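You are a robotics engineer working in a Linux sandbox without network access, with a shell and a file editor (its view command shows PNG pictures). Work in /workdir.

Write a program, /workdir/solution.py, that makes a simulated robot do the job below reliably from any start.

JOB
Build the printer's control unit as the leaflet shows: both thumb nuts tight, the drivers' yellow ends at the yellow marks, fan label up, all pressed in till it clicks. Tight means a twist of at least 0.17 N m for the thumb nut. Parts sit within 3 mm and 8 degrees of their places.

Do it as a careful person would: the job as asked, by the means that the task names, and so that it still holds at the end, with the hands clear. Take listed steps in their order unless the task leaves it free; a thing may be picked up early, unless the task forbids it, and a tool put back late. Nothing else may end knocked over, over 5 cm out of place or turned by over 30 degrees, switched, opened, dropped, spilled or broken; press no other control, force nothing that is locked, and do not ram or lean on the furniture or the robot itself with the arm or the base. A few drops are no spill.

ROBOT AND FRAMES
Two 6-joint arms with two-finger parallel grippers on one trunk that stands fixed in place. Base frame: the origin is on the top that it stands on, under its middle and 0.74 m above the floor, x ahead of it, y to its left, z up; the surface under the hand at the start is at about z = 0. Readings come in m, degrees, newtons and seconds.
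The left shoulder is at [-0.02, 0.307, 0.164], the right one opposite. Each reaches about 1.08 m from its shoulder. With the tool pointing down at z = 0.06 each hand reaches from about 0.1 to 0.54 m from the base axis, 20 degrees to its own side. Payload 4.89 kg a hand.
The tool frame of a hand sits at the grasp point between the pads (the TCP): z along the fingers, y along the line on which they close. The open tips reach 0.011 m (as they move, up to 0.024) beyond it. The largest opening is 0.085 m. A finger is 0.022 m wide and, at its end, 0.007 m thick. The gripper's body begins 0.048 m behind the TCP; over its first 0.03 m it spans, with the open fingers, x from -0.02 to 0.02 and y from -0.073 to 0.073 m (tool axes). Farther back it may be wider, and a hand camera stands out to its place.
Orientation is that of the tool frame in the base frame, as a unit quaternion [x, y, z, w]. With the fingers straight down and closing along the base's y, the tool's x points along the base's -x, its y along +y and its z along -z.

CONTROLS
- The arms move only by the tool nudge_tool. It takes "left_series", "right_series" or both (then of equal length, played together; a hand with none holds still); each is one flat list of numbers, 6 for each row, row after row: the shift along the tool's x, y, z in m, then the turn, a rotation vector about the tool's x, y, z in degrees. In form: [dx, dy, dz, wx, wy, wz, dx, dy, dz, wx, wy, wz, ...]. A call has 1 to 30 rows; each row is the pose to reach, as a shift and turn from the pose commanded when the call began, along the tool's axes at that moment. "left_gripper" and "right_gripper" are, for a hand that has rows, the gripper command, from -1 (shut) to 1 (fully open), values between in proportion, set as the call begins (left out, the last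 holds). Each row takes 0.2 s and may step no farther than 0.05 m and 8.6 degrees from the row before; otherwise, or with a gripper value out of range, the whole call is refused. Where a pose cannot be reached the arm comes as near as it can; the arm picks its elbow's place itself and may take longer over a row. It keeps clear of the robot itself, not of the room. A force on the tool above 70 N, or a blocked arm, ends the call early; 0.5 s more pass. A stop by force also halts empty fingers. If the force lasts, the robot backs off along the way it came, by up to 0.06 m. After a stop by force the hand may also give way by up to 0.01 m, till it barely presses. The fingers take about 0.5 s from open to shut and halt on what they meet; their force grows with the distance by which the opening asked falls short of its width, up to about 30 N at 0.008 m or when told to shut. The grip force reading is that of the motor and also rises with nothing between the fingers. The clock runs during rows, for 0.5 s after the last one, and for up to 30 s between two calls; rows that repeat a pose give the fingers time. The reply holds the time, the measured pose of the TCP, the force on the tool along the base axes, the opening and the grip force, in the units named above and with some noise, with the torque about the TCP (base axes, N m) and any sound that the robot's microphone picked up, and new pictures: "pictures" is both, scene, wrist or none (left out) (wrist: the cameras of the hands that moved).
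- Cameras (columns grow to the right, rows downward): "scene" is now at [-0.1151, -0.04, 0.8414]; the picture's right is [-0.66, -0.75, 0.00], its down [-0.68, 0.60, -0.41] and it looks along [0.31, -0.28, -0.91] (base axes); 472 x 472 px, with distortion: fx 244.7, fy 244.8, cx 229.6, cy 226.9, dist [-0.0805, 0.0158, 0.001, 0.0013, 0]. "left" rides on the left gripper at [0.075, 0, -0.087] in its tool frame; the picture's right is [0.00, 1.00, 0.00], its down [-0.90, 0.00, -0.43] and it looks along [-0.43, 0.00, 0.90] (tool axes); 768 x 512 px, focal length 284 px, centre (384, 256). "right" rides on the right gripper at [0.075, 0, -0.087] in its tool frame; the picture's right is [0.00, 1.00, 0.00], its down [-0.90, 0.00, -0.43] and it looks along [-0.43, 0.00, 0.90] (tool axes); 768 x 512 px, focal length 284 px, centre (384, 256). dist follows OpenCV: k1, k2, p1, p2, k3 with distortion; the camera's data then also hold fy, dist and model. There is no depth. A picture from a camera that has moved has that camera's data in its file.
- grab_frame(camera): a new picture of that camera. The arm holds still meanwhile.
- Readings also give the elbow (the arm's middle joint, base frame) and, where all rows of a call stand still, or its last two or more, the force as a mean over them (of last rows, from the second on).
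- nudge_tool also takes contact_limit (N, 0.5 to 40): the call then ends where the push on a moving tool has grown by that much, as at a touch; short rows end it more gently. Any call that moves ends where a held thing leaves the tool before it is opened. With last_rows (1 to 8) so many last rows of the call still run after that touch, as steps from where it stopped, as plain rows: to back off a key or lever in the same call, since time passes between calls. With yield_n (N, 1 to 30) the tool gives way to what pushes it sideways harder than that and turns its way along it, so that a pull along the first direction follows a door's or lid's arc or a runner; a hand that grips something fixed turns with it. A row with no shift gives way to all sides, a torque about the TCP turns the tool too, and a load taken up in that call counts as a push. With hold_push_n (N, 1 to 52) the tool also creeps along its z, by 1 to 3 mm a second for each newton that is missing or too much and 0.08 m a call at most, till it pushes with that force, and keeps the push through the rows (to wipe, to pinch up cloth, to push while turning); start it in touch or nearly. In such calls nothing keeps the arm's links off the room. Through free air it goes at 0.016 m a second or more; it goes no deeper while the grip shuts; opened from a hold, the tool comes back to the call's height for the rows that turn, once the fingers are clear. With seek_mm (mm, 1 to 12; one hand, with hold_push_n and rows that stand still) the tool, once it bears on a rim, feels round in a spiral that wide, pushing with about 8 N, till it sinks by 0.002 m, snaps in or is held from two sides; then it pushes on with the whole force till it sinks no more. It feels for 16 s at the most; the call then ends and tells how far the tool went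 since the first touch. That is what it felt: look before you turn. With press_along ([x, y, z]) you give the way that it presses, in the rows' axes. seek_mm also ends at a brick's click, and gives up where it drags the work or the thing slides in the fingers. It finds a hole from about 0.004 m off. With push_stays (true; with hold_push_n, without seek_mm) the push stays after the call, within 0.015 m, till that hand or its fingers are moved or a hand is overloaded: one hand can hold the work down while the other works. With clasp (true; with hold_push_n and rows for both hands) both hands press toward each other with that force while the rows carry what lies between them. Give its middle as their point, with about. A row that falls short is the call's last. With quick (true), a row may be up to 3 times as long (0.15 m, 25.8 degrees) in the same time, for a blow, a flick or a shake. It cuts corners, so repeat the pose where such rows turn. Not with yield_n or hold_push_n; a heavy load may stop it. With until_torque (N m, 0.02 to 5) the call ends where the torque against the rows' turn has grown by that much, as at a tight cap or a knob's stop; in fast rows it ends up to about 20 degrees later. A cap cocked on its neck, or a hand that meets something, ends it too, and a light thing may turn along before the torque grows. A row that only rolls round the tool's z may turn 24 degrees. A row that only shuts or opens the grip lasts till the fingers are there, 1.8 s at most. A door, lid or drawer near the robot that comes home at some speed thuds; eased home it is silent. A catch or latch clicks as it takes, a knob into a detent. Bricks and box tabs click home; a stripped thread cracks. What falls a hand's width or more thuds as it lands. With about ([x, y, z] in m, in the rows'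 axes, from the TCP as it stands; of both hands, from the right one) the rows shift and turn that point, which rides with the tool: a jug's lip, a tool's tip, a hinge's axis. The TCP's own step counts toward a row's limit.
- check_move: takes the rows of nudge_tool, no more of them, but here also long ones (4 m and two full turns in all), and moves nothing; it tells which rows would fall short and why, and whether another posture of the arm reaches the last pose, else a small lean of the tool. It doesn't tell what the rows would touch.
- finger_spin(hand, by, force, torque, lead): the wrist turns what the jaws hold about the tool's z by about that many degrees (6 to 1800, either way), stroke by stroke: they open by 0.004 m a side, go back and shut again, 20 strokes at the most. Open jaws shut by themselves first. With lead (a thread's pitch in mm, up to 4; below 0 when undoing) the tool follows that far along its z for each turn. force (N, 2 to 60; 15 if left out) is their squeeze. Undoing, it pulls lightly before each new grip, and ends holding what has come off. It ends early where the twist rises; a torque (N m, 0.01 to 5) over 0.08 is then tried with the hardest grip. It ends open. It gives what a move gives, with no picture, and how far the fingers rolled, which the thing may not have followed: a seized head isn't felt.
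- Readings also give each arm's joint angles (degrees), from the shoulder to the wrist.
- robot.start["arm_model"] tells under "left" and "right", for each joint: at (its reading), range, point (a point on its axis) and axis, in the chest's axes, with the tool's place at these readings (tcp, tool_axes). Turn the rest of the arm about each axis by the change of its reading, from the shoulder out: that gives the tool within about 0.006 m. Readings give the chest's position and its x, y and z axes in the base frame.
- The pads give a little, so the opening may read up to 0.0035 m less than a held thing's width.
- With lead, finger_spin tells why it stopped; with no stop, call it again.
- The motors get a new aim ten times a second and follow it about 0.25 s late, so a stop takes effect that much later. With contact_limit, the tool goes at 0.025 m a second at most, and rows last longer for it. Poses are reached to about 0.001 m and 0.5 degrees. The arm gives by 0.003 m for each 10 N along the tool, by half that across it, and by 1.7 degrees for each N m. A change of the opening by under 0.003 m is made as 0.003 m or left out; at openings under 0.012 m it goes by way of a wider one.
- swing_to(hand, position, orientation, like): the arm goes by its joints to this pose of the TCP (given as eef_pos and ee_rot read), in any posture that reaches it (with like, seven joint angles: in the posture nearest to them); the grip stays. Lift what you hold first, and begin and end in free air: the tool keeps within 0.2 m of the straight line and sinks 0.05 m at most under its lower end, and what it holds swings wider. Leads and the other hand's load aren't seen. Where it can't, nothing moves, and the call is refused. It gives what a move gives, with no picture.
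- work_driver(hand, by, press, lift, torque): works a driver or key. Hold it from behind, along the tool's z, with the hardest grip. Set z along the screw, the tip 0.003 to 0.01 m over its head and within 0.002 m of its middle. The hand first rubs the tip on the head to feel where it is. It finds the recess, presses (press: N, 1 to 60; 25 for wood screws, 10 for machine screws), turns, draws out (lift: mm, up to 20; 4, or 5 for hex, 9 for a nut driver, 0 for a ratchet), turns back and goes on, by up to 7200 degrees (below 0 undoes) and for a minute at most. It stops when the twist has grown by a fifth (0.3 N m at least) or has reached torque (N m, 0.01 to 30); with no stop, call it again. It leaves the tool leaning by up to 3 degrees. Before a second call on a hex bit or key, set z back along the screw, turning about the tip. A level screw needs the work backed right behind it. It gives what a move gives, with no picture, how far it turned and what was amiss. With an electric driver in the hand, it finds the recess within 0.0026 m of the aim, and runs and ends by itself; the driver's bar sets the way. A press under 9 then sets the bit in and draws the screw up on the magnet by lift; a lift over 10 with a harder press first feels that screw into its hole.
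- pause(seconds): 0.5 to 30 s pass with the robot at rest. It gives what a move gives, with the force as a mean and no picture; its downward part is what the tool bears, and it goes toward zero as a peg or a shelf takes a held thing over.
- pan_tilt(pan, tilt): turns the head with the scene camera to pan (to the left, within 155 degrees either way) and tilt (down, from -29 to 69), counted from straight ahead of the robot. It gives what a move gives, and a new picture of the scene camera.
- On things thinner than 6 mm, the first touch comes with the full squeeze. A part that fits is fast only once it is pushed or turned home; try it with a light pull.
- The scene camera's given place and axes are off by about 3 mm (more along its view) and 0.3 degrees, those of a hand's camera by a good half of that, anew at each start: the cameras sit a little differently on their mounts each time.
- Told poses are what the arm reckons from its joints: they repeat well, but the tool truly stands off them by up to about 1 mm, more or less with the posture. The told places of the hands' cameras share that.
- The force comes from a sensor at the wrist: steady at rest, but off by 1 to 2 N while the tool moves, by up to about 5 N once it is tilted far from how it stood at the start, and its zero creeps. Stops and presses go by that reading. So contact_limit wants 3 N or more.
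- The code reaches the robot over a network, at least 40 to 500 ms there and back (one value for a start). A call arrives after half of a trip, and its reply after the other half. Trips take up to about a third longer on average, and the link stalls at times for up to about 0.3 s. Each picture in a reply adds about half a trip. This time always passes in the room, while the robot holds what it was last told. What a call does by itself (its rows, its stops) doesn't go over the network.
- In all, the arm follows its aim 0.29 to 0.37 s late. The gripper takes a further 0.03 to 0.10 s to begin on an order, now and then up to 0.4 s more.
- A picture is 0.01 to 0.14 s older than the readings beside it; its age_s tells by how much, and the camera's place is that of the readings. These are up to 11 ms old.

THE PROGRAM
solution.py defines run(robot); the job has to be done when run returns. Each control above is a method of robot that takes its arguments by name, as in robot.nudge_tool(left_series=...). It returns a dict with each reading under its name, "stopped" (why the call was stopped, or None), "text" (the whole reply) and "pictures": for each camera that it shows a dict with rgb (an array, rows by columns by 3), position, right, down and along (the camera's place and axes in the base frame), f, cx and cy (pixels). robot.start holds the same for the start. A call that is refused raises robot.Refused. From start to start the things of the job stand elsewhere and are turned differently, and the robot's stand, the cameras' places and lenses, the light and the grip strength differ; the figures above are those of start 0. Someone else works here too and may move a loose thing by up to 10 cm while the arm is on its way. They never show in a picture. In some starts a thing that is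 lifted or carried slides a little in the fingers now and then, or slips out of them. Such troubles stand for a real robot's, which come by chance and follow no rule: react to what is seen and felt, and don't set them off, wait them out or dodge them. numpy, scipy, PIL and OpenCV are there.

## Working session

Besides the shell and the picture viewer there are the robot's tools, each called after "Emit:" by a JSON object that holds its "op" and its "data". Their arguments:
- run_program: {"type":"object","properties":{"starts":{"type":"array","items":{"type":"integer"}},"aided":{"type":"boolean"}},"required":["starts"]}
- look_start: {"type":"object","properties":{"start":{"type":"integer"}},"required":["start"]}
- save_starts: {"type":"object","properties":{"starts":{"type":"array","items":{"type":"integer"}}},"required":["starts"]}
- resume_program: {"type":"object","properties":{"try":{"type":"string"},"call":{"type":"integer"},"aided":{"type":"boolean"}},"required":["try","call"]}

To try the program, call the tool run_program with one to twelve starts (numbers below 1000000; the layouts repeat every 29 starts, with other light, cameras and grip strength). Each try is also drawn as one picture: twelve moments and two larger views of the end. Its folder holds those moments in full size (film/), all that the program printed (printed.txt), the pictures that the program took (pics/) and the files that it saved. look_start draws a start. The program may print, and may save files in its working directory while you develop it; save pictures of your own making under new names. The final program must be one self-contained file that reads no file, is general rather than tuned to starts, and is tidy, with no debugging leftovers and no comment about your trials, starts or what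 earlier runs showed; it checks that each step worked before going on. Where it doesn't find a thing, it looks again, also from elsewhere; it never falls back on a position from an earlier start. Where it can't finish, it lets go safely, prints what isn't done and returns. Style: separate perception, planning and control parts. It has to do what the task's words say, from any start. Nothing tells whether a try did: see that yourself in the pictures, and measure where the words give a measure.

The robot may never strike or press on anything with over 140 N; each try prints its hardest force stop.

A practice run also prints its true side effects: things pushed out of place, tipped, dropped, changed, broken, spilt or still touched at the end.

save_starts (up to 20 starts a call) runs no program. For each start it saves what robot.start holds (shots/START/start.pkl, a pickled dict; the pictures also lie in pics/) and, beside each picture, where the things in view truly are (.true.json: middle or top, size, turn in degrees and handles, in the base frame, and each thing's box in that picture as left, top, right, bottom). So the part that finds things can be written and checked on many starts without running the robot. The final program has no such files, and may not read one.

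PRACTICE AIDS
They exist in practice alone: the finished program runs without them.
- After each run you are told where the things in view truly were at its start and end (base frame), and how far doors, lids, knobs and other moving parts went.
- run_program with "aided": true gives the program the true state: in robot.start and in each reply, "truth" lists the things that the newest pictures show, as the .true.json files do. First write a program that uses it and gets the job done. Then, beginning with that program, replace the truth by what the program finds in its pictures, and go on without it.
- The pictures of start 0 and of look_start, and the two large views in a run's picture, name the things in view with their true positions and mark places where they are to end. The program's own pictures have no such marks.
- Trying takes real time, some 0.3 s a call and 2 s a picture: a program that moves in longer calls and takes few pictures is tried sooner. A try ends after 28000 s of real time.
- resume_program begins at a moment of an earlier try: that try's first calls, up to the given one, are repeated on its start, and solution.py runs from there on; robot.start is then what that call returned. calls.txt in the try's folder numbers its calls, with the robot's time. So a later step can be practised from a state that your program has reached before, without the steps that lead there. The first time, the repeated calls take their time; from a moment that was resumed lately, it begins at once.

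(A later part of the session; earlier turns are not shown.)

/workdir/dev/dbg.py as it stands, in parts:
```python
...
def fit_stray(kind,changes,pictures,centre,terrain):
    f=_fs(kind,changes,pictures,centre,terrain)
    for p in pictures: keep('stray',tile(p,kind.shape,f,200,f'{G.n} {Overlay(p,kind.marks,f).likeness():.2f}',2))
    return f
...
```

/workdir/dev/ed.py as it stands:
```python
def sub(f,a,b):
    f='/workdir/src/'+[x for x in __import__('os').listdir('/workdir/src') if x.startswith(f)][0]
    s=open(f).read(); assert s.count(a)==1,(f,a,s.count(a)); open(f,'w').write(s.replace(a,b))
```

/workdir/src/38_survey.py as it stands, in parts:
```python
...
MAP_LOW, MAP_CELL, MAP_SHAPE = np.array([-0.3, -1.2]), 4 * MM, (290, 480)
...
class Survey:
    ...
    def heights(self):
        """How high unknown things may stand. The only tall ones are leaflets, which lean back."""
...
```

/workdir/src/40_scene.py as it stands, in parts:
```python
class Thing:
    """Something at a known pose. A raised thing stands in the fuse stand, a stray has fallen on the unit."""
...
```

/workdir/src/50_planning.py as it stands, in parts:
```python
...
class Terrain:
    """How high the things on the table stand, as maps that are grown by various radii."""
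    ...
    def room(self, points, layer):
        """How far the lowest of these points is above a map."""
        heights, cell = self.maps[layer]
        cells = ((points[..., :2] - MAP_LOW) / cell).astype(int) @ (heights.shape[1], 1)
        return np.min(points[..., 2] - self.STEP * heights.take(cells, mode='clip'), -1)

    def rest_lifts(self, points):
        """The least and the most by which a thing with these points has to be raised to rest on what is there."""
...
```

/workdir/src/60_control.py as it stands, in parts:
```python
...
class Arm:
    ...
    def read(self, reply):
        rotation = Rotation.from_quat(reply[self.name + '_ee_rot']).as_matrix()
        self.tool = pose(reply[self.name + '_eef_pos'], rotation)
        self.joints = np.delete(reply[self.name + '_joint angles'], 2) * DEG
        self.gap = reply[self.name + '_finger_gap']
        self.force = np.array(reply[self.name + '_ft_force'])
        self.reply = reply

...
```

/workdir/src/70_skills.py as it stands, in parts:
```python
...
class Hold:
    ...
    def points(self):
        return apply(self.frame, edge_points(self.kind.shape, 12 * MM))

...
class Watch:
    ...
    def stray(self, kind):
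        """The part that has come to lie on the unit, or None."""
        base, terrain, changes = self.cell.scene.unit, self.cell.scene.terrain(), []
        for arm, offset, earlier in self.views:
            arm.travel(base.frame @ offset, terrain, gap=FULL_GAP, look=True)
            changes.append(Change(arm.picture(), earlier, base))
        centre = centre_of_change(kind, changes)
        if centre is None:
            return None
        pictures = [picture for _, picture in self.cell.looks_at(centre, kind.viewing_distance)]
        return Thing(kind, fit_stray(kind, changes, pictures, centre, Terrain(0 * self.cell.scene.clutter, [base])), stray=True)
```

```bash
cd /workdir; cat > /tmp/e3.py <<'EOF'
exec(open('/workdir/dev/ed.py').read())
sub('50','''        cells = ((points[..., :2] - MAP_LOW) / cell).astype(int) @ (heights.shape[1], 1)
        return np.min(points[..., 2] - self.STEP * heights.take(cells, mode='clip'), -1)
''','''        cells = ((points[..., :2] - MAP_LOW) / cell).astype(int)
        under = heights.take(cells[..., 0] * heights.shape[1] + cells[..., 1], mode='clip')
        return np.min(points[..., 2] - self.STEP * under, -1)
''')
sub('70','''        return Thing(kind, fit_stray(kind, changes, pictures, centre, Terrain(0 * self.cell.scene.clutter, [base])), stray=True)''','''        return Thing(kind, fit_stray(kind, changes, pictures, centre, Terrain(np.zeros(MAP_SHAPE), [base])), stray=True)''')
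EOF
python /tmp/e3.py; cat dev/x15.py dev/build.sh dev/guard.py; cat src/60_control.py
```

```text
@wrap_method(Task,'carry_out')
def _(old,self):
    if not old(self):
        print('FAILED',self.kind.name)
        if self.kind is BOARD: return False
        try: self.cell.free_hands()
        except Trouble: pass
    return True
Task.ATTEMPTS=4
ALL=list(LEAFLET)
def run(robot):
    cv2.setNumThreads(1)
    try: _run(guard(robot,2000,3300))
    except SystemError: print('guard')
    except Exception: log(traceback.format_exc()); print(traceback.format_exc()[-300:])
    note('END',f'wall {time.time()-G.t0:.0f} cpu {time.process_time():.0f} mem {mem()}')
#!/bin/bash
# usage: build.sh [dev script]
cd /workdir
if [ -z "$1" ]; then cat src/*.py > solution.py; else cat src/*.py dev/guard.py dev/dbg.py "$1" > solution.py; fi
python -c "import ast;ast.parse(open('/workdir/solution.py').read())"; wc -l solution.py


import time, pickle, sys, traceback
class Guard:
    def __init__(s,r,calls,wall):
        s.r=r; s.left=calls; s.t0=time.time(); s.wall=wall; s.start=r.start; s.Refused=r.Refused; s.n=0; s.truth=r.start.get('truth'); s.clock=0
        s.f=open('calls.log','w')
    def __getattr__(s,n):
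        def f(**k):
            s.left-=1; s.n+=1
            if s.left<0 or time.time()-s.t0>s.wall or mem()>330: raise SystemError('guard')
            t=time.time(); o=getattr(s.r,n)(**k); s.clock=o.get('clock',s.clock)
            if o.get('truth'): s.truth=o['truth']
            kk={a:(f'{len(b)//6} rows '+str(np.round(b[-6:],4).tolist()) if a.endswith('series') else b) for a,b in k.items()}
            s.f.write(f'#{s.n} {n} {kk} wall {time.time()-t:.1f} total {time.time()-s.t0:.0f}\n'+'\n'.join('    '+l for l in o['text'].split('\n') if 'joint' not in l and 'elbow' not in l and 'chest' not in l and 'head pan' not in l)+'\n'); s.f.flush()
            return o
        return f
LOG=open('log.txt','w')
def log(*a):
    print(*a,file=LOG); LOG.flush()
np.set_printoptions(precision=4,suppress=True,linewidth=170)
def pack(p): return ((p.rgb*255+.5).astype(np.uint8),p.eye,p.focal,p.centre,p.usable)


# =============================================================================
# Control: moving the arms and reading their sensors
# =============================================================================

class Trouble(Exception):
    """A step didn't go as planned."""


def between(a, b, share):
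    rotation = Rotation.from_rotvec(share * Rotation.from_matrix(a[:3, :3].T @ b[:3, :3]).as_rotvec())
    return pose(a[:3, 3] + share * (b[:3, 3] - a[:3, 3]), a[:3, :3] @ rotation.as_matrix())


def paced(path, stride, swing=5 * DEG, eased=False):
    """Poses along a path (without its first one) that lie at most a stride and a swing apart."""
    marks = np.cumsum([0] + [max(distance(a, b) / stride, angle_between(a, b) / swing) + 1e-9
                             for a, b in zip(path, path[1:])])
    count = int(marks[-1] * (1.34 if eased else 1)) + 1
    shares = np.arange(1, count + 1) / count
    if eased:
        shares = np.interp(shares, (0, 0.25, 0.75, 1), (0, 1 / 6, 5 / 6, 1))
    places = np.interp(shares * marks[-1], marks, np.arange(len(path)))
    firsts = np.minimum(places.astype(int), len(path) - 2)
    return [between(path[i], path[i + 1], place - i) for i, place in zip(firsts, places)]


def at_height(frame, z):
    return shifted(frame, UP * (z - frame[2, 3]))


class Arm:
    """One arm with its gripper and hand camera. `tool` is the measured pose, `aim` the commanded one."""
    PARKED = {'left': (-8, -25, 115, 90, 90, 0), 'right': (-163, -10, 112, 102, 90, -60)}
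    GIVE = np.array([0.2, 0.2, 0.39]) * MM  # for each newton along the tool's axes

    def __init__(self, robot, name):
        self.robot, self.name, self.other = robot, name, None
        self.chain = Chain(name, robot.start)
        self.park_joints = np.array(self.PARKED[name]) * DEG
        self.park_pose, self.parked = self.chain.tool(self.park_joints), np.vstack(self.chain.spheres(self.park_joints))
        self.read(robot.start)
        self.aim, self.clicked, self.barred = self.tool, False, []
        self.camera = HandCamera(Picture.from_reply(robot.start['pictures'][name]), self.tool, self.gap)

    def read(self, reply):
        rotation = Rotation.from_quat(reply[self.name + '_ee_rot']).as_matrix()
        self.tool = pose(reply[self.name + '_eef_pos'], rotation)
        self.joints = np.delete(reply[self.name + '_joint angles'], 2) * DEG
        self.gap = reply[self.name + '_finger_gap']
        self.force = np.array(reply[self.name + '_ft_force'])
        self.reply = reply

    def call(self, control, **arguments):
        try:
            self.read(getattr(self.robot, control)(**arguments))
        except self.robot.Refused as refusal:
            raise Trouble(f'{control} was refused: {refusal}') from refusal
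        self.clicked |= bool(re.search('heard:.*(snap|click)', self.reply['text']))

    def spheres(self):
        return np.vstack(self.chain.spheres(self.joints))

    def is_parked(self):
        return np.abs(self.joints - self.park_joints).max() < 5 * DEG

    def picture(self):
        """The newest picture of the hand camera; it is taken now unless the last move brought one."""
        reply = self.reply if self.name in self.reply['pictures'] else self.robot.grab_frame(camera=self.name)
        spheres = np.vstack([*self.chain.spheres(self.joints)[:3], self.other.spheres()])
        picture = Picture.from_reply(reply['pictures'][self.name])
        return self.camera.corrected(picture, self.tool, self.gap, spheres + (0, 0, 0, 9 * MM))

    def follow(self, tools, gap=None, look=False, pressing=False, **options):
        """Send the tool through these poses; False if a contact limit ended that early."""
        if gap is not None:
            options[self.name + '_gripper'] = float(np.clip(2 * gap / FULL_GAP - 1, -1, 1))
        while tools:
            moves = [inverse(self.aim) @ tool for tool in tools[:30]]
            moves = list(itertools.takewhile(lambda move: angle_between(move, np.eye(4)) < 160 * DEG, moves))
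            rows = [(*move[:3, 3], *Rotation.from_matrix(move[:3, :3]).as_rotvec(degrees=True)) for move in moves]
            goal, tools = tools[len(moves) - 1], tools[len(moves):]
            if look and not tools:
                options['pictures'] = 'wrist'
            self.call('nudge_tool', **{self.name + '_series': np.ravel(rows).tolist()}, **options)
            stopped, miss = self.reply['stopped'], distance(goal, self.tool)
            arrived = miss < 2 * MM and angle_between(goal, self.tool) < 1 * DEG
            halted = stopped or 'out of reach' in self.reply['text']
            self.aim = self.tool if halted else goal if pressing else between(goal, self.tool, 0.5 if arrived else 1)
            if stopped and 'contact_limit' in options:
                return False
            if stopped or miss > 20 * MM:
                raise Trouble(f'the {self.name} arm did not get there ({stopped})')
        return True

    def grip(self, gap):
        self.follow([self.aim], gap=gap)

    def line(self, goal, stride=10 * MM):
        self.follow(paced([self.aim, goal], stride))

    def creep(self, *path, look=False):
        """Go along a path slowly enough to stop at an obstacle."""
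        if not self.follow(paced([self.aim, *path], 5 * MM) + [path[-1]], contact_limit=8, look=look):
            raise Trouble(f'the {self.name} hand met something')

    def reach(self, goal, look=False):
        """Go over a nearby goal and gently down to it."""
        top = max(self.aim[2, 3], goal[2, 3])
        self.creep(at_height(self.aim, top), at_height(goal, top), goal, look=look)

    def touch_down(self, z):
        """Sink till the hand or what it holds bears on something, to height z at most; tells whether it does."""
        return not self.follow(paced([self.aim, at_height(self.aim, z)], 1.2 * MM), contact_limit=4)

    def press(self, forces, widen=False):
        """Push down with these forces in turn till there is a click; then ease off, widening the grip if asked."""
        for force in forces:
            if not self.clicked:
                axes = self.tool[:3, :3]
                goal = shifted(self.tool, -axes @ (self.GIVE * axes[2]) * force)
                self.follow(paced([self.aim, goal], 2 * MM) + [goal], pressing=True)
        self.follow(paced([self.aim, self.tool], 4 * MM), gap=self.gap + 5 * MM if widen else None)

    def spin(self, torque, lead):
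        """Screw on what is between the fingers; tells whether it came tight."""
        for _ in range(6):
            self.call('finger_spin', hand=self.name, by=1800, lead=lead / MM, torque=torque)
            self.aim = self.tool
            if self.reply['stopped']:
                break
        return 'rose to the torque' in str(self.reply['stopped'])

    def fly(self, legs, **options):
        """Go quickly along several paths in turn, with a short halt at the end of each."""
        tools, goal = [], legs[-1][-1]
        for leg in legs:
            if len(leg) > 2 or distance(*leg) > 1 * MM or angle_between(*leg) > 1 * DEG:
                tools += paced(leg, 70 * MM, 16 * DEG, eased=True) + leg[-1:]
        self.follow(tools + [goal], quick=True, **options)
        if angle_between(goal, self.tool) > 4 * DEG:
            raise Trouble(f'the {self.name} arm did not turn as it should')

    def cross(self, goal, terrain, load=None, gap=None, look=False):
        points = hand_points(self.gap, load if gap is None else hand_points(gap))
        route = next(filter(None, (plan_route(self.chain, self.aim, goal, terrain, points, self.other.spheres(), margin)
                                   for margin in (WIDE, NARROW, LAST_RESORT))), None)
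        if route is None:
            raise Trouble(f'no way for the {self.name} arm')
        legs = [[self.aim, route[0]], route, [route[-1], goal]]
        if gap is not None and gap > self.gap + 3 * MM and distance(self.aim, route[0]) > 2 * MM:
            self.fly(legs[:1])
            legs = legs[1:]
        self.fly(legs, gap=gap, look=look)

    def park(self, terrain):
        """Go to the arm's resting place; where no route is found, by the joints and from high up."""
        if self.is_parked():
            return
        try:
            self.cross(self.park_pose, terrain)
        except Trouble:
            while self.tool[2, 3] < 0.25 and self.first_refused([shifted(self.aim, UP * 40 * MM)]) is None:
                self.line(shifted(self.aim, UP * 40 * MM), 20 * MM)
            self.call('swing_to', hand=self.name, position=self.park_pose[:3, 3].tolist(),
                      orientation=Rotation.from_matrix(self.park_pose[:3, :3]).as_quat().tolist(),
                      like=np.insert(self.park_joints / DEG, 2, 0).tolist())
            self.aim = self.tool

    def travel(self, goal, terrain, load=None, gap=None, look=False):
        """Rise, cross over and come down at the goal, with the other arm out of the way.
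        The load is points in the tool frame."""
        self.other.park(terrain)
        self.cross(goal, terrain, load, gap, look)

    def can_travel(self, goal, terrain, load=None):
        points = hand_points(FULL_GAP) if load is None else hand_points(self.gap, load)
        return plan_route(self.chain, self.aim, goal, terrain, points, self.other.parked, NARROW) is not None

    def first_refused(self, path):
        """The index of the first pose of a path that the robot's own check finds out of reach, or None."""
        rows, swing = [], np.zeros(3)
        for move in (inverse(self.aim) @ tool for tool in path):
            short = Rotation.from_matrix(move[:3, :3]).as_rotvec(degrees=True)
            long = short * (1 - 360 / (np.linalg.norm(short) + 1e-9))
            swing = short if np.linalg.norm(short - swing) < np.linalg.norm(long - swing) else long
            rows += [*move[:3, 3].tolist(), *swing.tolist()]
        try:
            refusal = re.search(r'fall short: row (\d+)', self.robot.check_move(**{self.name + '_series': rows})['text'])
        except self.robot.Refused:
            return None
        return refusal and int(refusal[1]) - 1

    def rehearse(self, goals, terrain, margin):
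        """Whether the robot's own check lets the tool work at one or two poses; one that fails is barred."""
        self.other.park(terrain)
        path, play = [self.aim], max(margin, 0) / 2 * np.array([(1, 0, -0.7), (-0.5, 0.9, -0.7), (-0.5, -0.9, -0.7)])
        for goal in goals:
            route = plan_route(self.chain, path[-1], goal, terrain, hand_points(FULL_GAP), self.other.parked, LAST_RESORT)
            route = route or [goal]
            path += [route[i] for i in np.linspace(0, len(route) - 1, 9).astype(int)]
            path += [goal, *(shifted(goal, shift) for shift in play), route[-1]]
        number, row = divmod(self.first_refused(path[1:]) or 0, 14)
        if row >= 8:
            self.barred.append((margin, goals[number]))
        return row < 8

    def back_out(self, way):
        """Move the hand a little along a way or, where the robot's body doesn't allow that, away from it."""
        outward = unit((self.tool[:3, 3] - self.chain.shoulder) * (1, 1, 0))
        goals = [shifted(self.aim, 30 * MM * step) for step in (way, UP + outward, UP / 2 + 2 * outward, -self.aim[:3, 2])]
        self.line(next((goal for goal in goals if self.first_refused([goal]) is None), goals[0]))
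```

```bash
cd /workdir; dev/build.sh dev/x15.py; python -c "
import importlib.util,os
os.chdir('/tmp')
s=importlib.util.spec_from_file_location('s','/workdir/solution.py'); m=importlib.util.module_from_spec(s); s.loader.exec_module(m); print('ok')"; rm -rf src_v3; cp -r src src_v3
```

```text
2610 solution.py
ok
```

Emit:
{"op": "run_program", "data": {"starts": [233,234,235,237,238,239,240,243,245,246,248,249], "aided": true}}

```text
start 233: the program ran to its end; ended at 2118 s after 639 calls; force stops 0; side effects: none; picture: runs/028_start233/film.png
truly, at the start (base frame, m): controller chassis middle [0.269, -0.082, 0.02], turned 83.0 degrees; control board middle [0.181, 0.228, 0.014], turned -46.0 degrees; stepper driver middle [0.259, -0.309, 0.007], turned 11.0 degrees; stepper driver middle [0.311, -0.431, 0.007], turned 39.0 degrees; terminal block middle [0.347, -0.331, 0.007], turned -153.0 degrees; terminal block middle [0.147, -0.134, 0.007], turned -85.0 degrees; terminal block middle [0.144, -0.235, 0.007], turned 144.0 degrees; blade fuse middle [0.317, 0.224, 0.003], turned -33.0 degrees; blade fuse middle [0.436, -0.116, 0.003], turned 83.0 degrees; relay middle [0.323, 0.306, 0.008], turned -148.0 degrees; radio module middle [0.436, 0.198, 0.009], turned 42.0 degrees; thumb nut middle [0.445, -0.057, 0.009], turned 121.0 degrees; thumb nut middle [0.42, 0.011, 0.009], turned 34.0 degrees; fan bridge middle [0.512, -0.331, 0.026], turned 85.0 degrees; board fan middle [0.441, -0.208, 0.008], turned 55.0 degrees; control unit leaflet middle [0.595, -0.048, 0.133], turned -90.0 degrees
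truly, at the end (base frame, m): controller chassis middle [0.268, -0.081, 0.02], turned 82.0 degrees; control board middle [0.261, -0.13, 0.028], turned 82.0 degrees; stepper driver middle [0.237, -0.069, 0.03], turned 82.0 degrees; stepper driver middle [0.222, -0.189, 0.03], turned 83.0 degrees; blade fuse middle [0.353, 0.11, 0.014], turned 89.0 degrees; blade fuse middle [0.436, -0.116, 0.003], turned 83.0 degrees; relay middle [0.256, -0.182, 0.029], turned 82.0 degrees; radio module middle [0.27, -0.079, 0.036], turned -98.0 degrees; thumb nut middle [0.229, -0.047, 0.025], turned 132.0 degrees; thumb nut middle [0.293, -0.213, 0.025], turned 75.0 degrees; fan bridge middle [0.512, -0.331, 0.026], turned 85.0 degrees; board fan middle [0.441, -0.208, 0.008], turned 55.0 degrees; fuse stand middle [0.353, 0.131, 0.006], turned -90.0 degrees; control unit leaflet middle [0.595, -0.048, 0.133], turned -90.0 degrees; planet gear middle [0.311, 0.506, 0.01], turned -79.0 degrees
driver: no driver is in sight and within reach
radio: the chassis is not where it was
red fuse: the red fuse is not in its opening
guard

start 234: the program ran to its end; ended at 2063 s after 761 calls; force stops 0; side effects: none; picture: runs/028_start234/film.png
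truly, at the start (base frame, m): controller chassis middle [0.308, -0.548, 0.02], turned -94.0 degrees; control board middle [0.189, -0.249, 0.014], turned 66.0 degrees; stepper driver middle [0.225, -0.77, 0.007], turned -111.0 degrees; stepper driver middle [0.228, -0.838, 0.007], turned -9.0 degrees; stepper driver middle [0.161, -0.769, 0.007], turned 34.0 degrees; stepper driver middle [0.327, -0.737, 0.007], turned -165.0 degrees; stepper driver middle [0.268, -0.746, 0.007], turned 173.0 degrees; terminal block middle [0.115, -0.724, 0.007], turned 111.0 degrees; terminal block middle [0.426, -0.609, 0.007], turned 147.0 degrees; terminal block middle [0.51, -0.887, 0.007], turned 21.0 degrees; blade fuse middle [0.08, -0.539, 0.003], turned 90.0 degrees; blade fuse middle [0.428, -0.465, 0.003], turned 99.0 degrees; relay middle [0.377, -0.241, 0.008], turned -116.0 degrees; radio module middle [0.336, -0.331, 0.009], turned 92.0 degrees; thumb nut middle [0.469, -0.501, 0.009], turned 162.0 degrees; thumb nut middle [0.487, -0.436, 0.009], turned 125.0 degrees
truly, at the end (base frame, m): controller chassis middle [0.306, -0.544, 0.02], turned -93.0 degrees; control board middle [0.309, -0.494, 0.028], turned -93.0 degrees; stepper driver middle [0.339, -0.52, 0.03], turned -93.0 degrees; stepper driver middle [0.344, -0.432, 0.03], turned -94.0 degrees; stepper driver middle [0.337, -0.55, 0.03], turned -93.0 degrees; stepper driver middle [0.342, -0.461, 0.03], turned -93.0 degrees; stepper driver middle [0.341, -0.491, 0.03], turned -94.0 degrees; terminal block middle [0.274, -0.475, 0.027], turned 86.0 degrees; terminal block middle [0.276, -0.446, 0.027], turned 87.0 degrees; terminal block middle [0.273, -0.504, 0.027], turned 86.0 degrees; blade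 fuse middle [0.273, -0.531, 0.027], turned 87.0 degrees; blade fuse middle [0.272, -0.554, 0.027], turned -93.0 degrees; relay middle [0.311, -0.442, 0.03], turned -93.0 degrees; radio module middle [0.305, -0.546, 0.037], turned -93.0 degrees; thumb nut middle [0.271, -0.413, 0.025], turned -5.0 degrees; thumb nut middle [0.347, -0.574, 0.025], turned -65.0 degrees
board: the right hand met something
driver: the chassis is not where it was
driver: the chassis is not where it was
driver: the chassis is not where it was
driver: the chassis is not where it was
The control unit is built.

start 235: the program ran to its end; ended at 2072 s after 631 calls; force stops 0; side effects: none; picture: runs/028_start235/film.png
truly, at the start (base frame, m): controller chassis middle [0.327, -0.132, 0.02], turned -92.0 degrees; control board middle [0.22, 0.215, 0.014], turned 132.0 degrees; stepper driver middle [0.234, -0.341, 0.007], turned -5.0 degrees; stepper driver middle [0.186, -0.346, 0.012], turned -113.0 degrees; stepper driver middle [0.195, -0.434, 0.007], turned 21.0 degrees; stepper driver middle [0.343, -0.348, 0.007], turned -94.0 degrees; stepper driver middle [0.371, -0.386, 0.012], turned -113.0 degrees; terminal block middle [0.291, -0.342, 0.007], turned 92.0 degrees; terminal block middle [0.342, -0.471, 0.007], turned 67.0 degrees; terminal block middle [0.433, -0.461, 0.007], turned 39.0 degrees; blade fuse middle [0.352, 0.144, 0.003], turned -37.0 degrees; blade fuse middle [0.455, -0.245, 0.003], turned 110.0 degrees; relay middle [0.274, 0.086, 0.008], turned -128.0 degrees; radio module middle [0.16, -0.068, 0.009], turned 68.0 degrees; thumb nut middle [0.501, -0.106, 0.009], turned 21.0 degrees; thumb nut middle [0.507, 0.1, 0.009],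 turned 140.0 degrees
truly, at the end (base frame, m): controller chassis middle [0.326, -0.132, 0.02], turned -91.0 degrees; control board middle [0.327, -0.082, 0.028], turned -91.0 degrees; stepper driver middle [0.359, -0.019, 0.03], turned -91.0 degrees; stepper driver middle [0.357, -0.137, 0.03], turned -91.0 degrees; stepper driver middle [0.358, -0.078, 0.03], turned -91.0 degrees; stepper driver middle [0.359, -0.049, 0.03], turned -91.0 degrees; stepper driver middle [0.357, -0.108, 0.03], turned -91.0 degrees; terminal block middle [0.291, -0.342, 0.007], turned 92.0 degrees; terminal block middle [0.342, -0.471, 0.007], turned 67.0 degrees; blade fuse middle [0.352, 0.144, 0.003], turned -37.0 degrees; relay middle [0.274, 0.086, 0.008], turned -128.0 degrees; radio module middle [0.161, -0.089, 0.019], turned 30.0 degrees; thumb nut middle [0.477, -0.074, 0.009], turned 29.0 degrees; thumb nut middle [0.286, -0.003, 0.025], turned -143.0 degrees; board fan middle [0.464, -0.175, 0.008], turned -81.0 degrees; fuse stand middle [0.403, 0.081, 0.006], turned -90.0 degrees
thumb nut: the thumb nut is not where it was
thumb nut: no camera gets a view
thumb nut: the chassis is not where it was
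thumb nut: the chassis is not where it was
thumb nut: the chassis is not where it was
FAILED thumb nut
driver: the chassis is not where it was
driver: the chassis is not where it was
radio: the chassis is not where it was
radio: the chassis is not where it was
radio: the radio is not where it was
guard

start 237: the program ran to its end; ended at 2018 s after 651 calls; force stops 0; side effects: none; picture: runs/028_start237/film.png
truly, at the start (base frame, m): controller chassis middle [0.273, -0.094, 0.02], turned -90.0 degrees; control board middle [0.131, 0.222, 0.014], turned -104.0 degrees; stepper driver middle [0.129, -0.262, 0.007], turned 3.0 degrees; stepper driver middle [0.16, -0.204, 0.007], turned 148.0 degrees; stepper driver middle [0.282, -0.306, 0.007], turned 136.0 degrees; terminal block middle [0.12, -0.14, 0.007], turned 32.0 degrees; terminal block middle [0.404, -0.253, 0.007], turned -175.0 degrees; blade fuse middle [0.159, -0.078, 0.003], turned -131.0 degrees; blade fuse middle [0.33, 0.247, 0.003], turned -95.0 degrees; relay middle [0.143, 0.043, 0.008], turned 72.0 degrees; radio module middle [0.445, 0.242, 0.009], turned 131.0 degrees; thumb nut middle [0.39, -0.063, 0.009], turned -42.0 degrees; thumb nut middle [0.432, 0.034, 0.009], turned -109.0 degrees; fan bridge middle [0.401, -0.366, 0.026], turned -50.0 degrees; board fan middle [0.428, -0.148, 0.008], turned -69.0 degrees; control unit leaflet middle [0.596, -0.168, 0.133], turned -90.0 degrees
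truly, at the end (base frame, m): controller chassis middle [0.271, -0.092, 0.02], turned -89.0 degrees; control board middle [0.271, -0.042, 0.028], turned -89.0 degrees; stepper driver middle [0.302, -0.066, 0.03], turned -89.0 degrees; stepper driver middle [0.301, -0.007, 0.03], turned -89.0 degrees; stepper driver middle [0.303, -0.096, 0.03], turned -89.0 degrees; stepper driver middle [0.301, 0.022, 0.03], turned -90.0 degrees; terminal block middle [0.234, 0.003, 0.027], turned -89.0 degrees; blade fuse middle [0.237, -0.105, 0.027], turned -89.0 degrees; relay middle [0.268, 0.01, 0.029], turned -89.0 degrees; radio module middle [0.27, -0.094, 0.038], turned -89.0 degrees; thumb nut middle [0.315, -0.12, 0.025], turned 152.0 degrees; thumb nut middle [0.227, 0.035, 0.025], turned 58.0 degrees; fan bridge middle [0.271, -0.042, 0.039], turned -90.0 degrees; board fan middle [0.271, -0.042, 0.068], turned -179.0 degrees; fuse stand middle [0.353, 0.131, 0.006], turned -90.0 degrees; control unit leaflet middle [0.596, -0.168, 0.133], turned -90.0 degrees
driver: the chassis is not where it was
driver: no driver is in sight and within reach
The control unit is built.

start 238: the program ran to its end; ended at 2116 s after 633 calls; force stops 0; side effects: none; picture: runs/028_start238/film.png
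truly, at the start (base frame, m): controller chassis middle [0.323, -0.444, 0.02], turned -90.0 degrees; control board middle [0.118, -0.219, 0.014], turned 56.0 degrees; stepper driver middle [0.109, -0.599, 0.007], turned -78.0 degrees; stepper driver middle [0.211, -0.712, 0.007], turned 2.0 degrees; stepper driver middle [0.374, -0.713, 0.007], turned 23.0 degrees; stepper driver middle [0.326, -0.668, 0.007], turned -130.0 degrees; stepper driver middle [0.371, -0.785, 0.007], turned 138.0 degrees; terminal block middle [0.48, -0.773, 0.007], turned 92.0 degrees; terminal block middle [0.158, -0.766, 0.007], turned 169.0 degrees; terminal block middle [0.546, -0.734, 0.007], turned -82.0 degrees; blade fuse middle [0.28, -0.248, 0.003], turned -103.0 degrees; blade fuse middle [0.474, -0.213, 0.003], turned 49.0 degrees; relay middle [0.48, -0.165, 0.008], turned 28.0 degrees; radio module middle [0.294, -0.146, 0.009], turned 167.0 degrees; thumb nut middle [0.458, -0.35, 0.009], turned 113.0 degrees; thumb nut middle [0.507, -0.347, 0.009], turned 144.0 degrees
truly, at the end (base frame, m): controller chassis middle [0.32, -0.443, 0.02], turned -89.0 degrees; control board middle [0.32, -0.393, 0.028], turned -89.0 degrees; stepper driver middle [0.351, -0.417, 0.03], turned -89.0 degrees; stepper driver middle [0.351, -0.388, 0.03], turned -89.0 degrees; stepper driver middle [0.352, -0.447, 0.03], turned -89.0 degrees; stepper driver middle [0.35, -0.329, 0.03], turned -89.0 degrees; stepper driver middle [0.35, -0.358, 0.03], turned -89.0 degrees; terminal block middle [0.283, -0.348, 0.027], turned -89.0 degrees; terminal block middle [0.284, -0.377, 0.028], turned -89.0 degrees; terminal block middle [0.284, -0.405, 0.028], turned 91.0 degrees; blade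 fuse middle [0.287, -0.433, 0.027], turned -89.0 degrees; blade fuse middle [0.287, -0.456, 0.027], turned 91.0 degrees; relay middle [0.317, -0.341, 0.029], turned -89.0 degrees; radio module middle [0.319, -0.445, 0.036], turned 91.0 degrees; thumb nut middle [0.275, -0.316, 0.025], turned -41.0 degrees; thumb nut middle [0.364, -0.47, 0.025], turned 37.0 degrees
driver: no driver is in sight and within reach
radio: the radio is not where it was
The control unit is built.

start 239: the program ran to its end; ended at 2092 s after 674 calls; force stops 0; side effects: none; picture: runs/028_start239/film.png
truly, at the start (base frame, m): controller chassis middle [0.266, -0.09, 0.02], turned -90.0 degrees; control board middle [0.053, 0.194, 0.014], turned 43.0 degrees; stepper driver middle [0.16, -0.244, 0.007], turned -93.0 degrees; stepper driver middle [0.095, -0.229, 0.007], turned -146.0 degrees; stepper driver middle [0.329, -0.351, 0.007], turned -164.0 degrees; stepper driver middle [0.281, -0.298, 0.012], turned -85.0 degrees; stepper driver middle [0.156, -0.294, 0.007], turned -64.0 degrees; terminal block middle [0.207, -0.353, 0.007], turned -166.0 degrees; terminal block middle [0.327, -0.295, 0.007], turned 127.0 degrees; terminal block middle [0.121, -0.144, 0.007], turned -54.0 degrees; relay middle [0.425, 0.179, 0.008], turned 54.0 degrees; radio module middle [0.26, 0.206, 0.009], turned 96.0 degrees; thumb nut middle [0.45, 0.025, 0.009], turned 93.0 degrees; thumb nut middle [0.399, 0.054, 0.009], turned -75.0 degrees; fan bridge middle [0.406, -0.355, 0.026], turned 178.0 degrees; board fan middle [0.433, -0.089, 0.008], turned -60.0 degrees
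truly, at the end (base frame, m): controller chassis middle [0.265, -0.089, 0.02], turned -89.0 degrees; control board middle [0.264, -0.04, 0.028], turned -90.0 degrees; stepper driver middle [0.295, -0.005, 0.03], turned -89.0 degrees; stepper driver middle [0.295, 0.024, 0.03], turned -90.0 degrees; stepper driver middle [0.296, -0.064, 0.03], turned -90.0 degrees; stepper driver middle [0.296, -0.094, 0.03], turned -90.0 degrees; terminal block middle [0.228, 0.006, 0.028], turned -90.0 degrees; terminal block middle [0.229, -0.052, 0.028], turned -90.0 degrees; blade fuse middle [0.23, -0.102, 0.027], turned -90.0 degrees; relay middle [0.263, 0.012, 0.03], turned -90.0 degrees; radio module middle [0.263, -0.092, 0.036], turned -90.0 degrees; thumb nut middle [0.308, -0.117, 0.025], turned -108.0 degrees; thumb nut middle [0.221, 0.038, 0.025], turned 153.0 degrees; fan bridge middle [0.264, -0.039, 0.039], turned -89.0 degrees; board fan middle [0.264, -0.039, 0.068], turned -180.0 degrees; fuse stand middle [0.353, 0.132, 0.006], turned -90.0 degrees
driver: the left hand met something
driver: the left hand met something
The control unit is built.

start 240: the program ran to its end; ended at 1724 s after 420 calls; force stops 0; side effects: none; picture: runs/028_start240/film.png
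truly, at the start (base frame, m): controller chassis middle [0.314, -0.146, 0.02], turned -92.0 degrees; control board middle [0.327, 0.232, 0.014], turned -24.0 degrees; stepper driver middle [0.131, -0.229, 0.007], turned -104.0 degrees; stepper driver middle [0.298, -0.471, 0.007], turned -98.0 degrees; stepper driver middle [0.423, -0.325, 0.007], turned 109.0 degrees; stepper driver middle [0.348, -0.394, 0.007], turned 112.0 degrees; terminal block middle [0.254, -0.455, 0.007], turned 148.0 degrees; terminal block middle [0.182, -0.378, 0.007], turned 158.0 degrees; terminal block middle [0.404, -0.395, 0.007], turned 113.0 degrees; blade fuse middle [0.491, -0.008, 0.003], turned 178.0 degrees; relay middle [0.267, 0.053, 0.008], turned -81.0 degrees; radio module middle [0.191, 0.002, 0.009], turned 106.0 degrees; thumb nut middle [0.491, -0.104, 0.009], turned 95.0 degrees; thumb nut middle [0.427, -0.01, 0.009], turned 107.0 degrees; fan bridge middle [0.512, -0.447, 0.026], turned 52.0 degrees; board fan middle [0.457, -0.217, 0.008], turned -111.0 degrees
truly, at the end (base frame, m): controller chassis middle [0.312, -0.145, 0.02], turned -91.0 degrees; control board middle [0.314, -0.095, 0.028], turned -91.0 degrees; stepper driver middle [0.082, -0.19, 0.007], turned -60.0 degrees; stepper driver middle [0.178, -0.171, 0.007], turned -89.0 degrees; terminal block middle [0.306, -0.384, 0.007], turned 144.0 degrees; terminal block middle [0.182, -0.378, 0.007], turned 158.0 degrees; terminal block middle [0.404, -0.395, 0.007], turned 113.0 degrees; blade fuse middle [0.132, -0.116, 0.003], turned 92.0 degrees; relay middle [0.267, 0.053, 0.008], turned -81.0 degrees; radio module middle [0.191, 0.002, 0.009], turned 106.0 degrees; thumb nut middle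 [0.355, -0.174, 0.025], turned -11.0 degrees; thumb nut middle [0.272, -0.016, 0.025], turned -8.0 degrees; fan bridge middle [0.512, -0.447, 0.026], turned 52.0 degrees; board fan middle [0.457, -0.217, 0.008], turned -111.0 degrees
guard

start 243: the program ran to its end; ended at 1901 s after 677 calls; force stops 0; side effects: none; picture: runs/028_start243/film.png
truly, at the start (base frame, m): controller chassis middle [0.195, -0.107, 0.02], turned 96.0 degrees; control board middle [0.17, 0.259, 0.014], turned 159.0 degrees; stepper driver middle [0.201, -0.356, 0.007], turned -37.0 degrees; stepper driver middle [0.242, -0.309, 0.007], turned 173.0 degrees; stepper driver middle [0.192, -0.448, 0.007], turned 154.0 degrees; stepper driver middle [0.274, -0.397, 0.012], turned -122.0 degrees; stepper driver middle [0.258, -0.352, 0.007], turned 30.0 degrees; terminal block middle [0.357, -0.413, 0.007], turned 66.0 degrees; terminal block middle [0.482, -0.162, 0.007], turned 153.0 degrees; blade fuse middle [0.527, 0.196, 0.003], turned -89.0 degrees; blade fuse middle [0.291, -0.302, 0.003], turned 57.0 degrees; relay middle [0.481, 0.188, 0.008], turned 62.0 degrees; radio module middle [0.341, 0.002, 0.009], turned -109.0 degrees; thumb nut middle [0.455, -0.019, 0.009], turned 69.0 degrees; thumb nut middle [0.478, 0.094, 0.009], turned -133.0 degrees; fan bridge middle [0.424, -0.426, 0.026], turned -179.0 degrees
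truly, at the end (base frame, m): controller chassis middle [0.193, -0.107, 0.02], turned 95.0 degrees; control board middle [0.197, -0.157, 0.028], turned 95.0 degrees; stepper driver middle [0.162, -0.105, 0.03], turned 95.0 degrees; stepper driver middle [0.172, -0.223, 0.029], turned 95.0 degrees; stepper driver middle [0.169, -0.193, 0.03], turned 95.0 degrees; terminal block middle [0.237, -0.2, 0.027], turned 95.0 degrees; terminal block middle [0.235, -0.171, 0.027], turned 95.0 degrees; relay middle [0.204, -0.208, 0.029], turned 94.0 degrees; radio module middle [0.196, -0.105, 0.037], turned -86.0 degrees; thumb nut middle [0.247, -0.231, 0.025], turned 129.0 degrees; thumb nut middle [0.148, -0.083, 0.025], turned -98.0 degrees; fan bridge middle [0.197, -0.157, 0.039], turned 95.0 degrees; board fan middle [0.197, -0.157, 0.068], turned -175.0 degrees; fuse stand middle [0.403, 0.081, 0.006], turned -90.0 degrees
board: the board does not look as it should in the fingers
radio: no radio is in sight and within reach
radio: the radio is not where it was
The control unit is built.

start 245: the program ran to its end; ended at 2432 s after 858 calls; force stops 0; side effects: cu terminal is still touched; picture: runs/028_start245/film.png
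truly, at the start (base frame, m): controller chassis middle [0.257, -0.09, 0.02], turned -89.0 degrees; control board middle [0.288, 0.181, 0.014], turned -97.0 degrees; stepper driver middle [0.268, -0.301, 0.007], turned -67.0 degrees; stepper driver middle [0.202, -0.342, 0.012], turned -85.0 degrees; stepper driver middle [0.209, -0.293, 0.007], turned 72.0 degrees; stepper driver middle [0.43, -0.325, 0.007], turned 171.0 degrees; stepper driver middle [0.328, -0.279, 0.007], turned -94.0 degrees; terminal block middle [0.335, -0.413, 0.007], turned 133.0 degrees; terminal block middle [0.39, -0.34, 0.007], turned 89.0 degrees; terminal block middle [0.432, -0.003, 0.007], turned -3.0 degrees; blade fuse middle [0.383, 0.206, 0.003], turned 91.0 degrees; blade fuse middle [0.364, -0.014, 0.003], turned 60.0 degrees; relay middle [0.282, 0.372, 0.008], turned 131.0 degrees; radio module middle [0.42, -0.115, 0.009], turned 32.0 degrees; thumb nut middle [0.514, 0.03, 0.009], turned 116.0 degrees; thumb nut middle [0.416, 0.052, 0.009], turned -44.0 degrees
truly, at the end (base frame, m): controller chassis middle [0.255, -0.09, 0.02], turned -88.0 degrees; control board middle [0.254, -0.04, 0.028], turned -88.0 degrees; stepper driver middle [0.283, 0.025, 0.03], turned -88.0 degrees; stepper driver middle [0.286, -0.063, 0.03], turned -88.0 degrees; stepper driver middle [0.285, -0.034, 0.03], turned -88.0 degrees; stepper driver middle [0.284, -0.004, 0.03], turned -88.0 degrees; terminal block middle [0.335, -0.413, 0.007], turned 133.0 degrees; terminal block middle [0.216, 0.005, 0.028], turned -87.0 degrees; terminal block middle [0.217, -0.025, 0.043], turned -87.0 degrees; blade fuse middle [0.364, -0.014, 0.003], turned 60.0 degrees; relay middle [0.25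, 0.012, 0.03], turned -88.0 degrees; radio module middle [0.254, -0.092, 0.037], turned -88.0 degrees; thumb nut middle [0.378, -0.075, 0.009], turned 65.0 degrees; thumb nut middle [0.208, 0.037, 0.025], turned -101.0 degrees; fan bridge middle [0.533, -0.385, 0.026], turned -119.0 degrees; board fan middle [0.502, -0.183, 0.008], turned -7.0 degrees
thumb nut: the left arm did not get there (stopped in row 10 (left hand): the held thing left the tool; the commanded pose is now the measured one)
thumb nut: the chassis is not where it was
thumb nut: the right arm did not get there (stopped in row 15 (right hand): the held thing left the tool; the commanded pose is now the measured one)
thumb nut: the left arm did not get there (stopped in row 7 (left hand): the held thing left the tool; the commanded pose is now the measured one)
thumb nut: the thumb nut does not go in
thumb nut: the left arm did not get there (stopped in row 5 (left hand): the held thing left the tool; the commanded pose is now the measured one)
thumb nut: the right arm did not get there (stopped in row 3 (right hand): the held thing left the tool; the commanded pose is now the measured one)
FAILED thumb nut
driver: the chassis is not where it was
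driver: the chassis is not where it was
driver: the chassis is not where it was
driver: the chassis is not where it was
driver: no driver is in sight and within reach
guard

start 246: the program ran to its end; ended at 1850 s after 627 calls; force stops 0; side effects: none; picture: runs/028_start246/film.png
truly, at the start (base frame, m): controller chassis middle [0.323, -0.444, 0.02], turned -90.0 degrees; control board middle [0.23, -0.177, 0.014], turned 128.0 degrees; stepper driver middle [0.181, -0.631, 0.007], turned -1.0 degrees; stepper driver middle [0.287, -0.638, 0.007], turned 3.0 degrees; stepper driver middle [0.152, -0.698, 0.007], turned 87.0 degrees; stepper driver middle [0.385, -0.669, 0.007], turned 82.0 degrees; stepper driver middle [0.258, -0.749, 0.012], turned -62.0 degrees; terminal block middle [0.521, -0.73, 0.007], turned -149.0 degrees; terminal block middle [0.238, -0.691, 0.007], turned 27.0 degrees; blade fuse middle [0.499, -0.18, 0.003], turned 98.0 degrees; blade fuse middle [0.526, -0.132, 0.003], turned -66.0 degrees; relay middle [0.445, -0.102, 0.008], turned 28.0 degrees; radio module middle [0.505, -0.358, 0.009], turned 92.0 degrees; thumb nut middle [0.504, -0.405, 0.009], turned -136.0 degrees; thumb nut middle [0.484, -0.273, 0.009], turned 152.0 degrees; fan bridge middle [0.454, -0.654, 0.032], turned 3.0 degrees
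truly, at the end (base frame, m): controller chassis middle [0.321, -0.441, 0.02], turned -89.0 degrees; control board middle [0.32, -0.392, 0.028], turned -89.0 degrees; stepper driver middle [0.352, -0.416, 0.03], turned -89.0 degrees; stepper driver middle [0.351, -0.357, 0.03], turned -90.0 degrees; stepper driver middle [0.352, -0.445, 0.03], turned -90.0 degrees; stepper driver middle [0.351, -0.386, 0.03], turned -89.0 degrees; stepper driver middle [0.35, -0.327, 0.03], turned -89.0 degrees; terminal block middle [0.284, -0.375, 0.028], turned 90.0 degrees; terminal block middle [0.284, -0.404, 0.028], turned 91.0 degrees; terminal block middle [0.284, -0.346, 0.028], turned -89.0 degrees; blade fuse middle [0.499, -0.18, 0.003], turned 98.0 degrees; blade fuse middle [0.288, -0.454, 0.027], turned 91.0 degrees; relay middle [0.318, -0.34, 0.029], turned -89.0 degrees; radio module middle [0.529, -0.434, 0.009], turned 35.0 degrees; thumb nut middle [0.277, -0.314, 0.025], turned 121.0 degrees; thumb nut middle [0.365, -0.469, 0.025], turned 28.0 degrees
board: the board is not where it was
red fuse: the red fuse is not where it was
red fuse: the red fuse is not in the fingers as it should be
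red fuse: the left hand met something
red fuse: the left hand met something
FAILED red fuse
The control unit is built.

start 248: the program ran to its end; ended at 1909 s after 674 calls; force stops 0; side effects: none; picture: runs/028_start248/film.png
truly, at the start (base frame, m): controller chassis middle [0.271, -0.111, 0.02], turned -90.0 degrees; control board middle [0.082, 0.188, 0.014], turned 82.0 degrees; stepper driver middle [0.108, -0.223, 0.012], turned -95.0 degrees; stepper driver middle [0.315, -0.377, 0.007], turned 57.0 degrees; stepper driver middle [0.079, -0.274, 0.007], turned -175.0 degrees; terminal block middle [0.076, -0.151, 0.007], turned -128.0 degrees; terminal block middle [0.314, -0.3, 0.007], turned -114.0 degrees; terminal block middle [0.146, -0.239, 0.007], turned 7.0 degrees; blade fuse middle [0.403, -0.16, 0.003], turned 122.0 degrees; relay middle [0.558, 0.277, 0.008], turned 117.0 degrees; radio module middle [0.403, 0.334, 0.009], turned 49.0 degrees; thumb nut middle [0.41, -0.109, 0.009], turned -95.0 degrees; thumb nut middle [0.411, -0.046, 0.009], turned 170.0 degrees; fan bridge middle [0.47, -0.372, 0.026], turned -24.0 degrees; board fan middle [0.407, -0.222, 0.008], turned -12.0 degrees; control unit leaflet middle [0.592, -0.064, 0.133], turned -90.0 degrees
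truly, at the end (base frame, m): controller chassis middle [0.27, -0.11, 0.02], turned -90.0 degrees; control board middle [0.27, -0.06, 0.028], turned -90.0 degrees; stepper driver middle [0.301, -0.113, 0.03], turned -90.0 degrees; stepper driver middle [0.3, 0.005, 0.03], turned -90.0 degrees; stepper driver middle [0.301, -0.084, 0.03], turned -90.0 degrees; stepper driver middle [0.301, -0.025, 0.03], turned -90.0 degrees; terminal block middle [0.234, -0.014, 0.027], turned -90.0 degrees; blade fuse middle [0.237, -0.122, 0.027], turned -90.0 degrees; relay middle [0.268, -0.008, 0.03], turned -90.0 degrees; radio module middle [0.268, -0.112, 0.036], turned -90.0 degrees; thumb nut middle [0.313, -0.138, 0.025], turned 115.0 degrees; thumb nut middle [0.227, 0.018, 0.025], turned 28.0 degrees; fan bridge middle [0.27, -0.06, 0.039], turned -90.0 degrees; board fan middle [0.27, -0.06, 0.068], turned -180.0 degrees; fuse stand middle [0.353, 0.132, 0.006], turned -90.0 degrees; control unit leaflet middle [0.592, -0.064, 0.133], turned -90.0 degrees
The control unit is built.

start 249: the program ran to its end; ended at 2170 s after 755 calls; force stops 0; side effects: none; picture: runs/028_start249/film.png
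truly, at the start (base frame, m): controller chassis middle [0.256, -0.099, 0.02], turned -90.0 degrees; control board middle [0.165, 0.183, 0.014], turned -59.0 degrees; stepper driver middle [0.117, -0.254, 0.007], turned 113.0 degrees; stepper driver middle [0.141, -0.311, 0.007], turned 41.0 degrees; stepper driver middle [0.051, -0.26, 0.007], turned -79.0 degrees; stepper driver middle [0.197, -0.319, 0.007], turned 148.0 degrees; stepper driver middle [0.252, -0.33, 0.007], turned -128.0 degrees; terminal block middle [0.346, -0.42, 0.007], turned -30.0 degrees; terminal block middle [0.458, -0.415, 0.007], turned 175.0 degrees; terminal block middle [0.492, -0.269, 0.007], turned -154.0 degrees; blade fuse middle [0.282, 0.246, 0.003], turned 1.0 degrees; relay middle [0.426, 0.172, 0.008], turned 10.0 degrees; radio module middle [0.359, 0.267, 0.009], turned 12.0 degrees; thumb nut middle [0.372, -0.044, 0.009], turned 127.0 degrees; thumb nut middle [0.421, 0.069, 0.009], turned -34.0 degrees; fan bridge middle [0.372, -0.325, 0.026], turned -83.0 degrees
truly, at the end (base frame, m): controller chassis middle [0.255, -0.098, 0.02], turned -90.0 degrees; control board middle [0.255, -0.047, 0.028], turned -90.0 degrees; stepper driver middle [0.287, -0.101, 0.03], turned -90.0 degrees; stepper driver middle [0.286, 0.017, 0.03], turned -90.0 degrees; stepper driver middle [0.286, -0.013, 0.03], turned -90.0 degrees; terminal block middle [0.219, -0.001, 0.028], turned -89.0 degrees; blade fuse middle [0.222, -0.109, 0.027], turned -90.0 degrees; relay middle [0.253, 0.005, 0.03], turned -89.0 degrees; radio module middle [0.254, -0.099, 0.036], turned -90.0 degrees; thumb nut middle [0.211, 0.03, 0.025], turned 16.0 degrees; thumb nut middle [0.298, -0.126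, 0.025], turned -141.0 degrees; fan bridge middle [0.255, -0.048, 0.039], turned -90.0 degrees; board fan middle [0.255, -0.048, 0.068], turned 0.0 degrees; fuse stand middle [0.353, 0.131, 0.006], turned -90.0 degrees; control unit leaflet middle [0.598, -0.01, 0.133], turned -90.0 degrees
thumb nut: the chassis is not where it was
thumb nut: no camera gets a view
driver: the left hand met something
blue fuse: the blue fuse is not in the fingers as it should be
The control unit is built.
```

```bash
cd /workdir; for s in 233 234 235 237 245 249; do echo == $s; grep -B4 "TROUBLE the chassis is not" runs/028_start$s/log.txt | grep "refit" | cut -c1-130 | head -12; done; for s in 233 235 240 245; do tail -1 runs/028_start$s/log.txt; done;  grep -h END runs/028_start*/log.txt
```

```text
== 233
[344 1265s] refit chassis False 0.41 [0. 0. 0.] [0. 0. 0.] z 0.0 9.2s
== 234
[180 767s] refit chassis False 0.23 [0. 0. 0.] [0. 0. 0.] z 0.0 2.9s
[217 864s] refit chassis False 0.31 [0. 0. 0.] [0. 0. 0.] z 0.0 3.0s
[294 1031s] refit chassis False 0.39 [0. 0. 0.] [0. 0. 0.] z 0.0 1.7s
[329 1122s] refit chassis False 0.45 [0. 0. 0.] [0. 0. 0.] z 0.0 5.8s
== 235
[190 842s] refit chassis False 0.29 [0. 0. 0.] [0. 0. 0.] z -0.0 3.5s
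[228 950s] refit chassis False 0.39 [0. 0. 0.] [0. 0. 0.] z 0.0 4.2s
[280 1151s] refit chassis False 0.45 [0. 0. 0.] [0. 0. 0.] z 0.0 1.9s
[421 1496s] refit chassis False 0.56 [0. 0. 0.] [0. 0. 0.] z 0.0 5.8s
[457 1599s] refit chassis False 0.24 [0. 0. 0.] [0. 0. 0.] z 0.0 2.7s
[547 1825s] refit chassis False 0.58 [0. 0. 0.] [0. 0. 0.] z 0.0 2.3s
[582 1921s] refit chassis False 0.27 [0. 0. 0.] [0. 0. 0.] z 0.0 1.6s
== 237
[168 755s] refit chassis False 0.38 [0. 0. 0.] [0. 0. 0.] z 0.0 3.7s
== 245
[83 247s] refit chassis False 0.51 [0. 0. 0.] [0. 0. 0.] z 0.0 2.2s
[403 1211s] refit chassis False 0.54 [0. 0. 0.] [0. 0. 0.] z -0.0 5.5s
[506 1488s] refit chassis False 0.55 [0. 0. 0.] [0. 0. 0.] z 0.0 2.2s
[541 1591s] refit chassis False 0.57 [0. 0. 0.] [0. 0. 0.] z 0.0 1.9s
[595 1735s] refit chassis False 0.43 [0. 0. 0.] [0. 0. 0.] z 0.0 2.8s
== 249
[65 319s] refit chassis False 0.44 [0. 0. 0.] [0. 0. 0.] z 0.0 1.2s
[640 2118s] END wall 3300 cpu 358 mem 189
[632 2072s] END wall 3300 cpu 707 mem 194
[421 1694s] END wall 3314 cpu 863 mem 189
[859 2432s] END wall 3302 cpu 344 mem 158
[640 2118s] END wall 3300 cpu 358 mem 189
[761 2063s] END wall 3031 cpu 303 mem 203
[632 2072s] END wall 3300 cpu 707 mem 194
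[651 2018s] END wall 2831 cpu 218 mem 188
[633 2116s] END wall 3002 cpu 285 mem 196
[674 2092s] END wall 2930 cpu 234 mem 188
[421 1694s] END wall 3314 cpu 863 mem 189
[677 1901s] END wall 2921 cpu 247 mem 189
[859 2432s] END wall 3302 cpu 344 mem 158
[627 1850s] END wall 2626 cpu 229 mem 197
[674 1909s] END wall 2839 cpu 251 mem 149
[755 2170s] END wall 3253 cpu 290 mem 154
```

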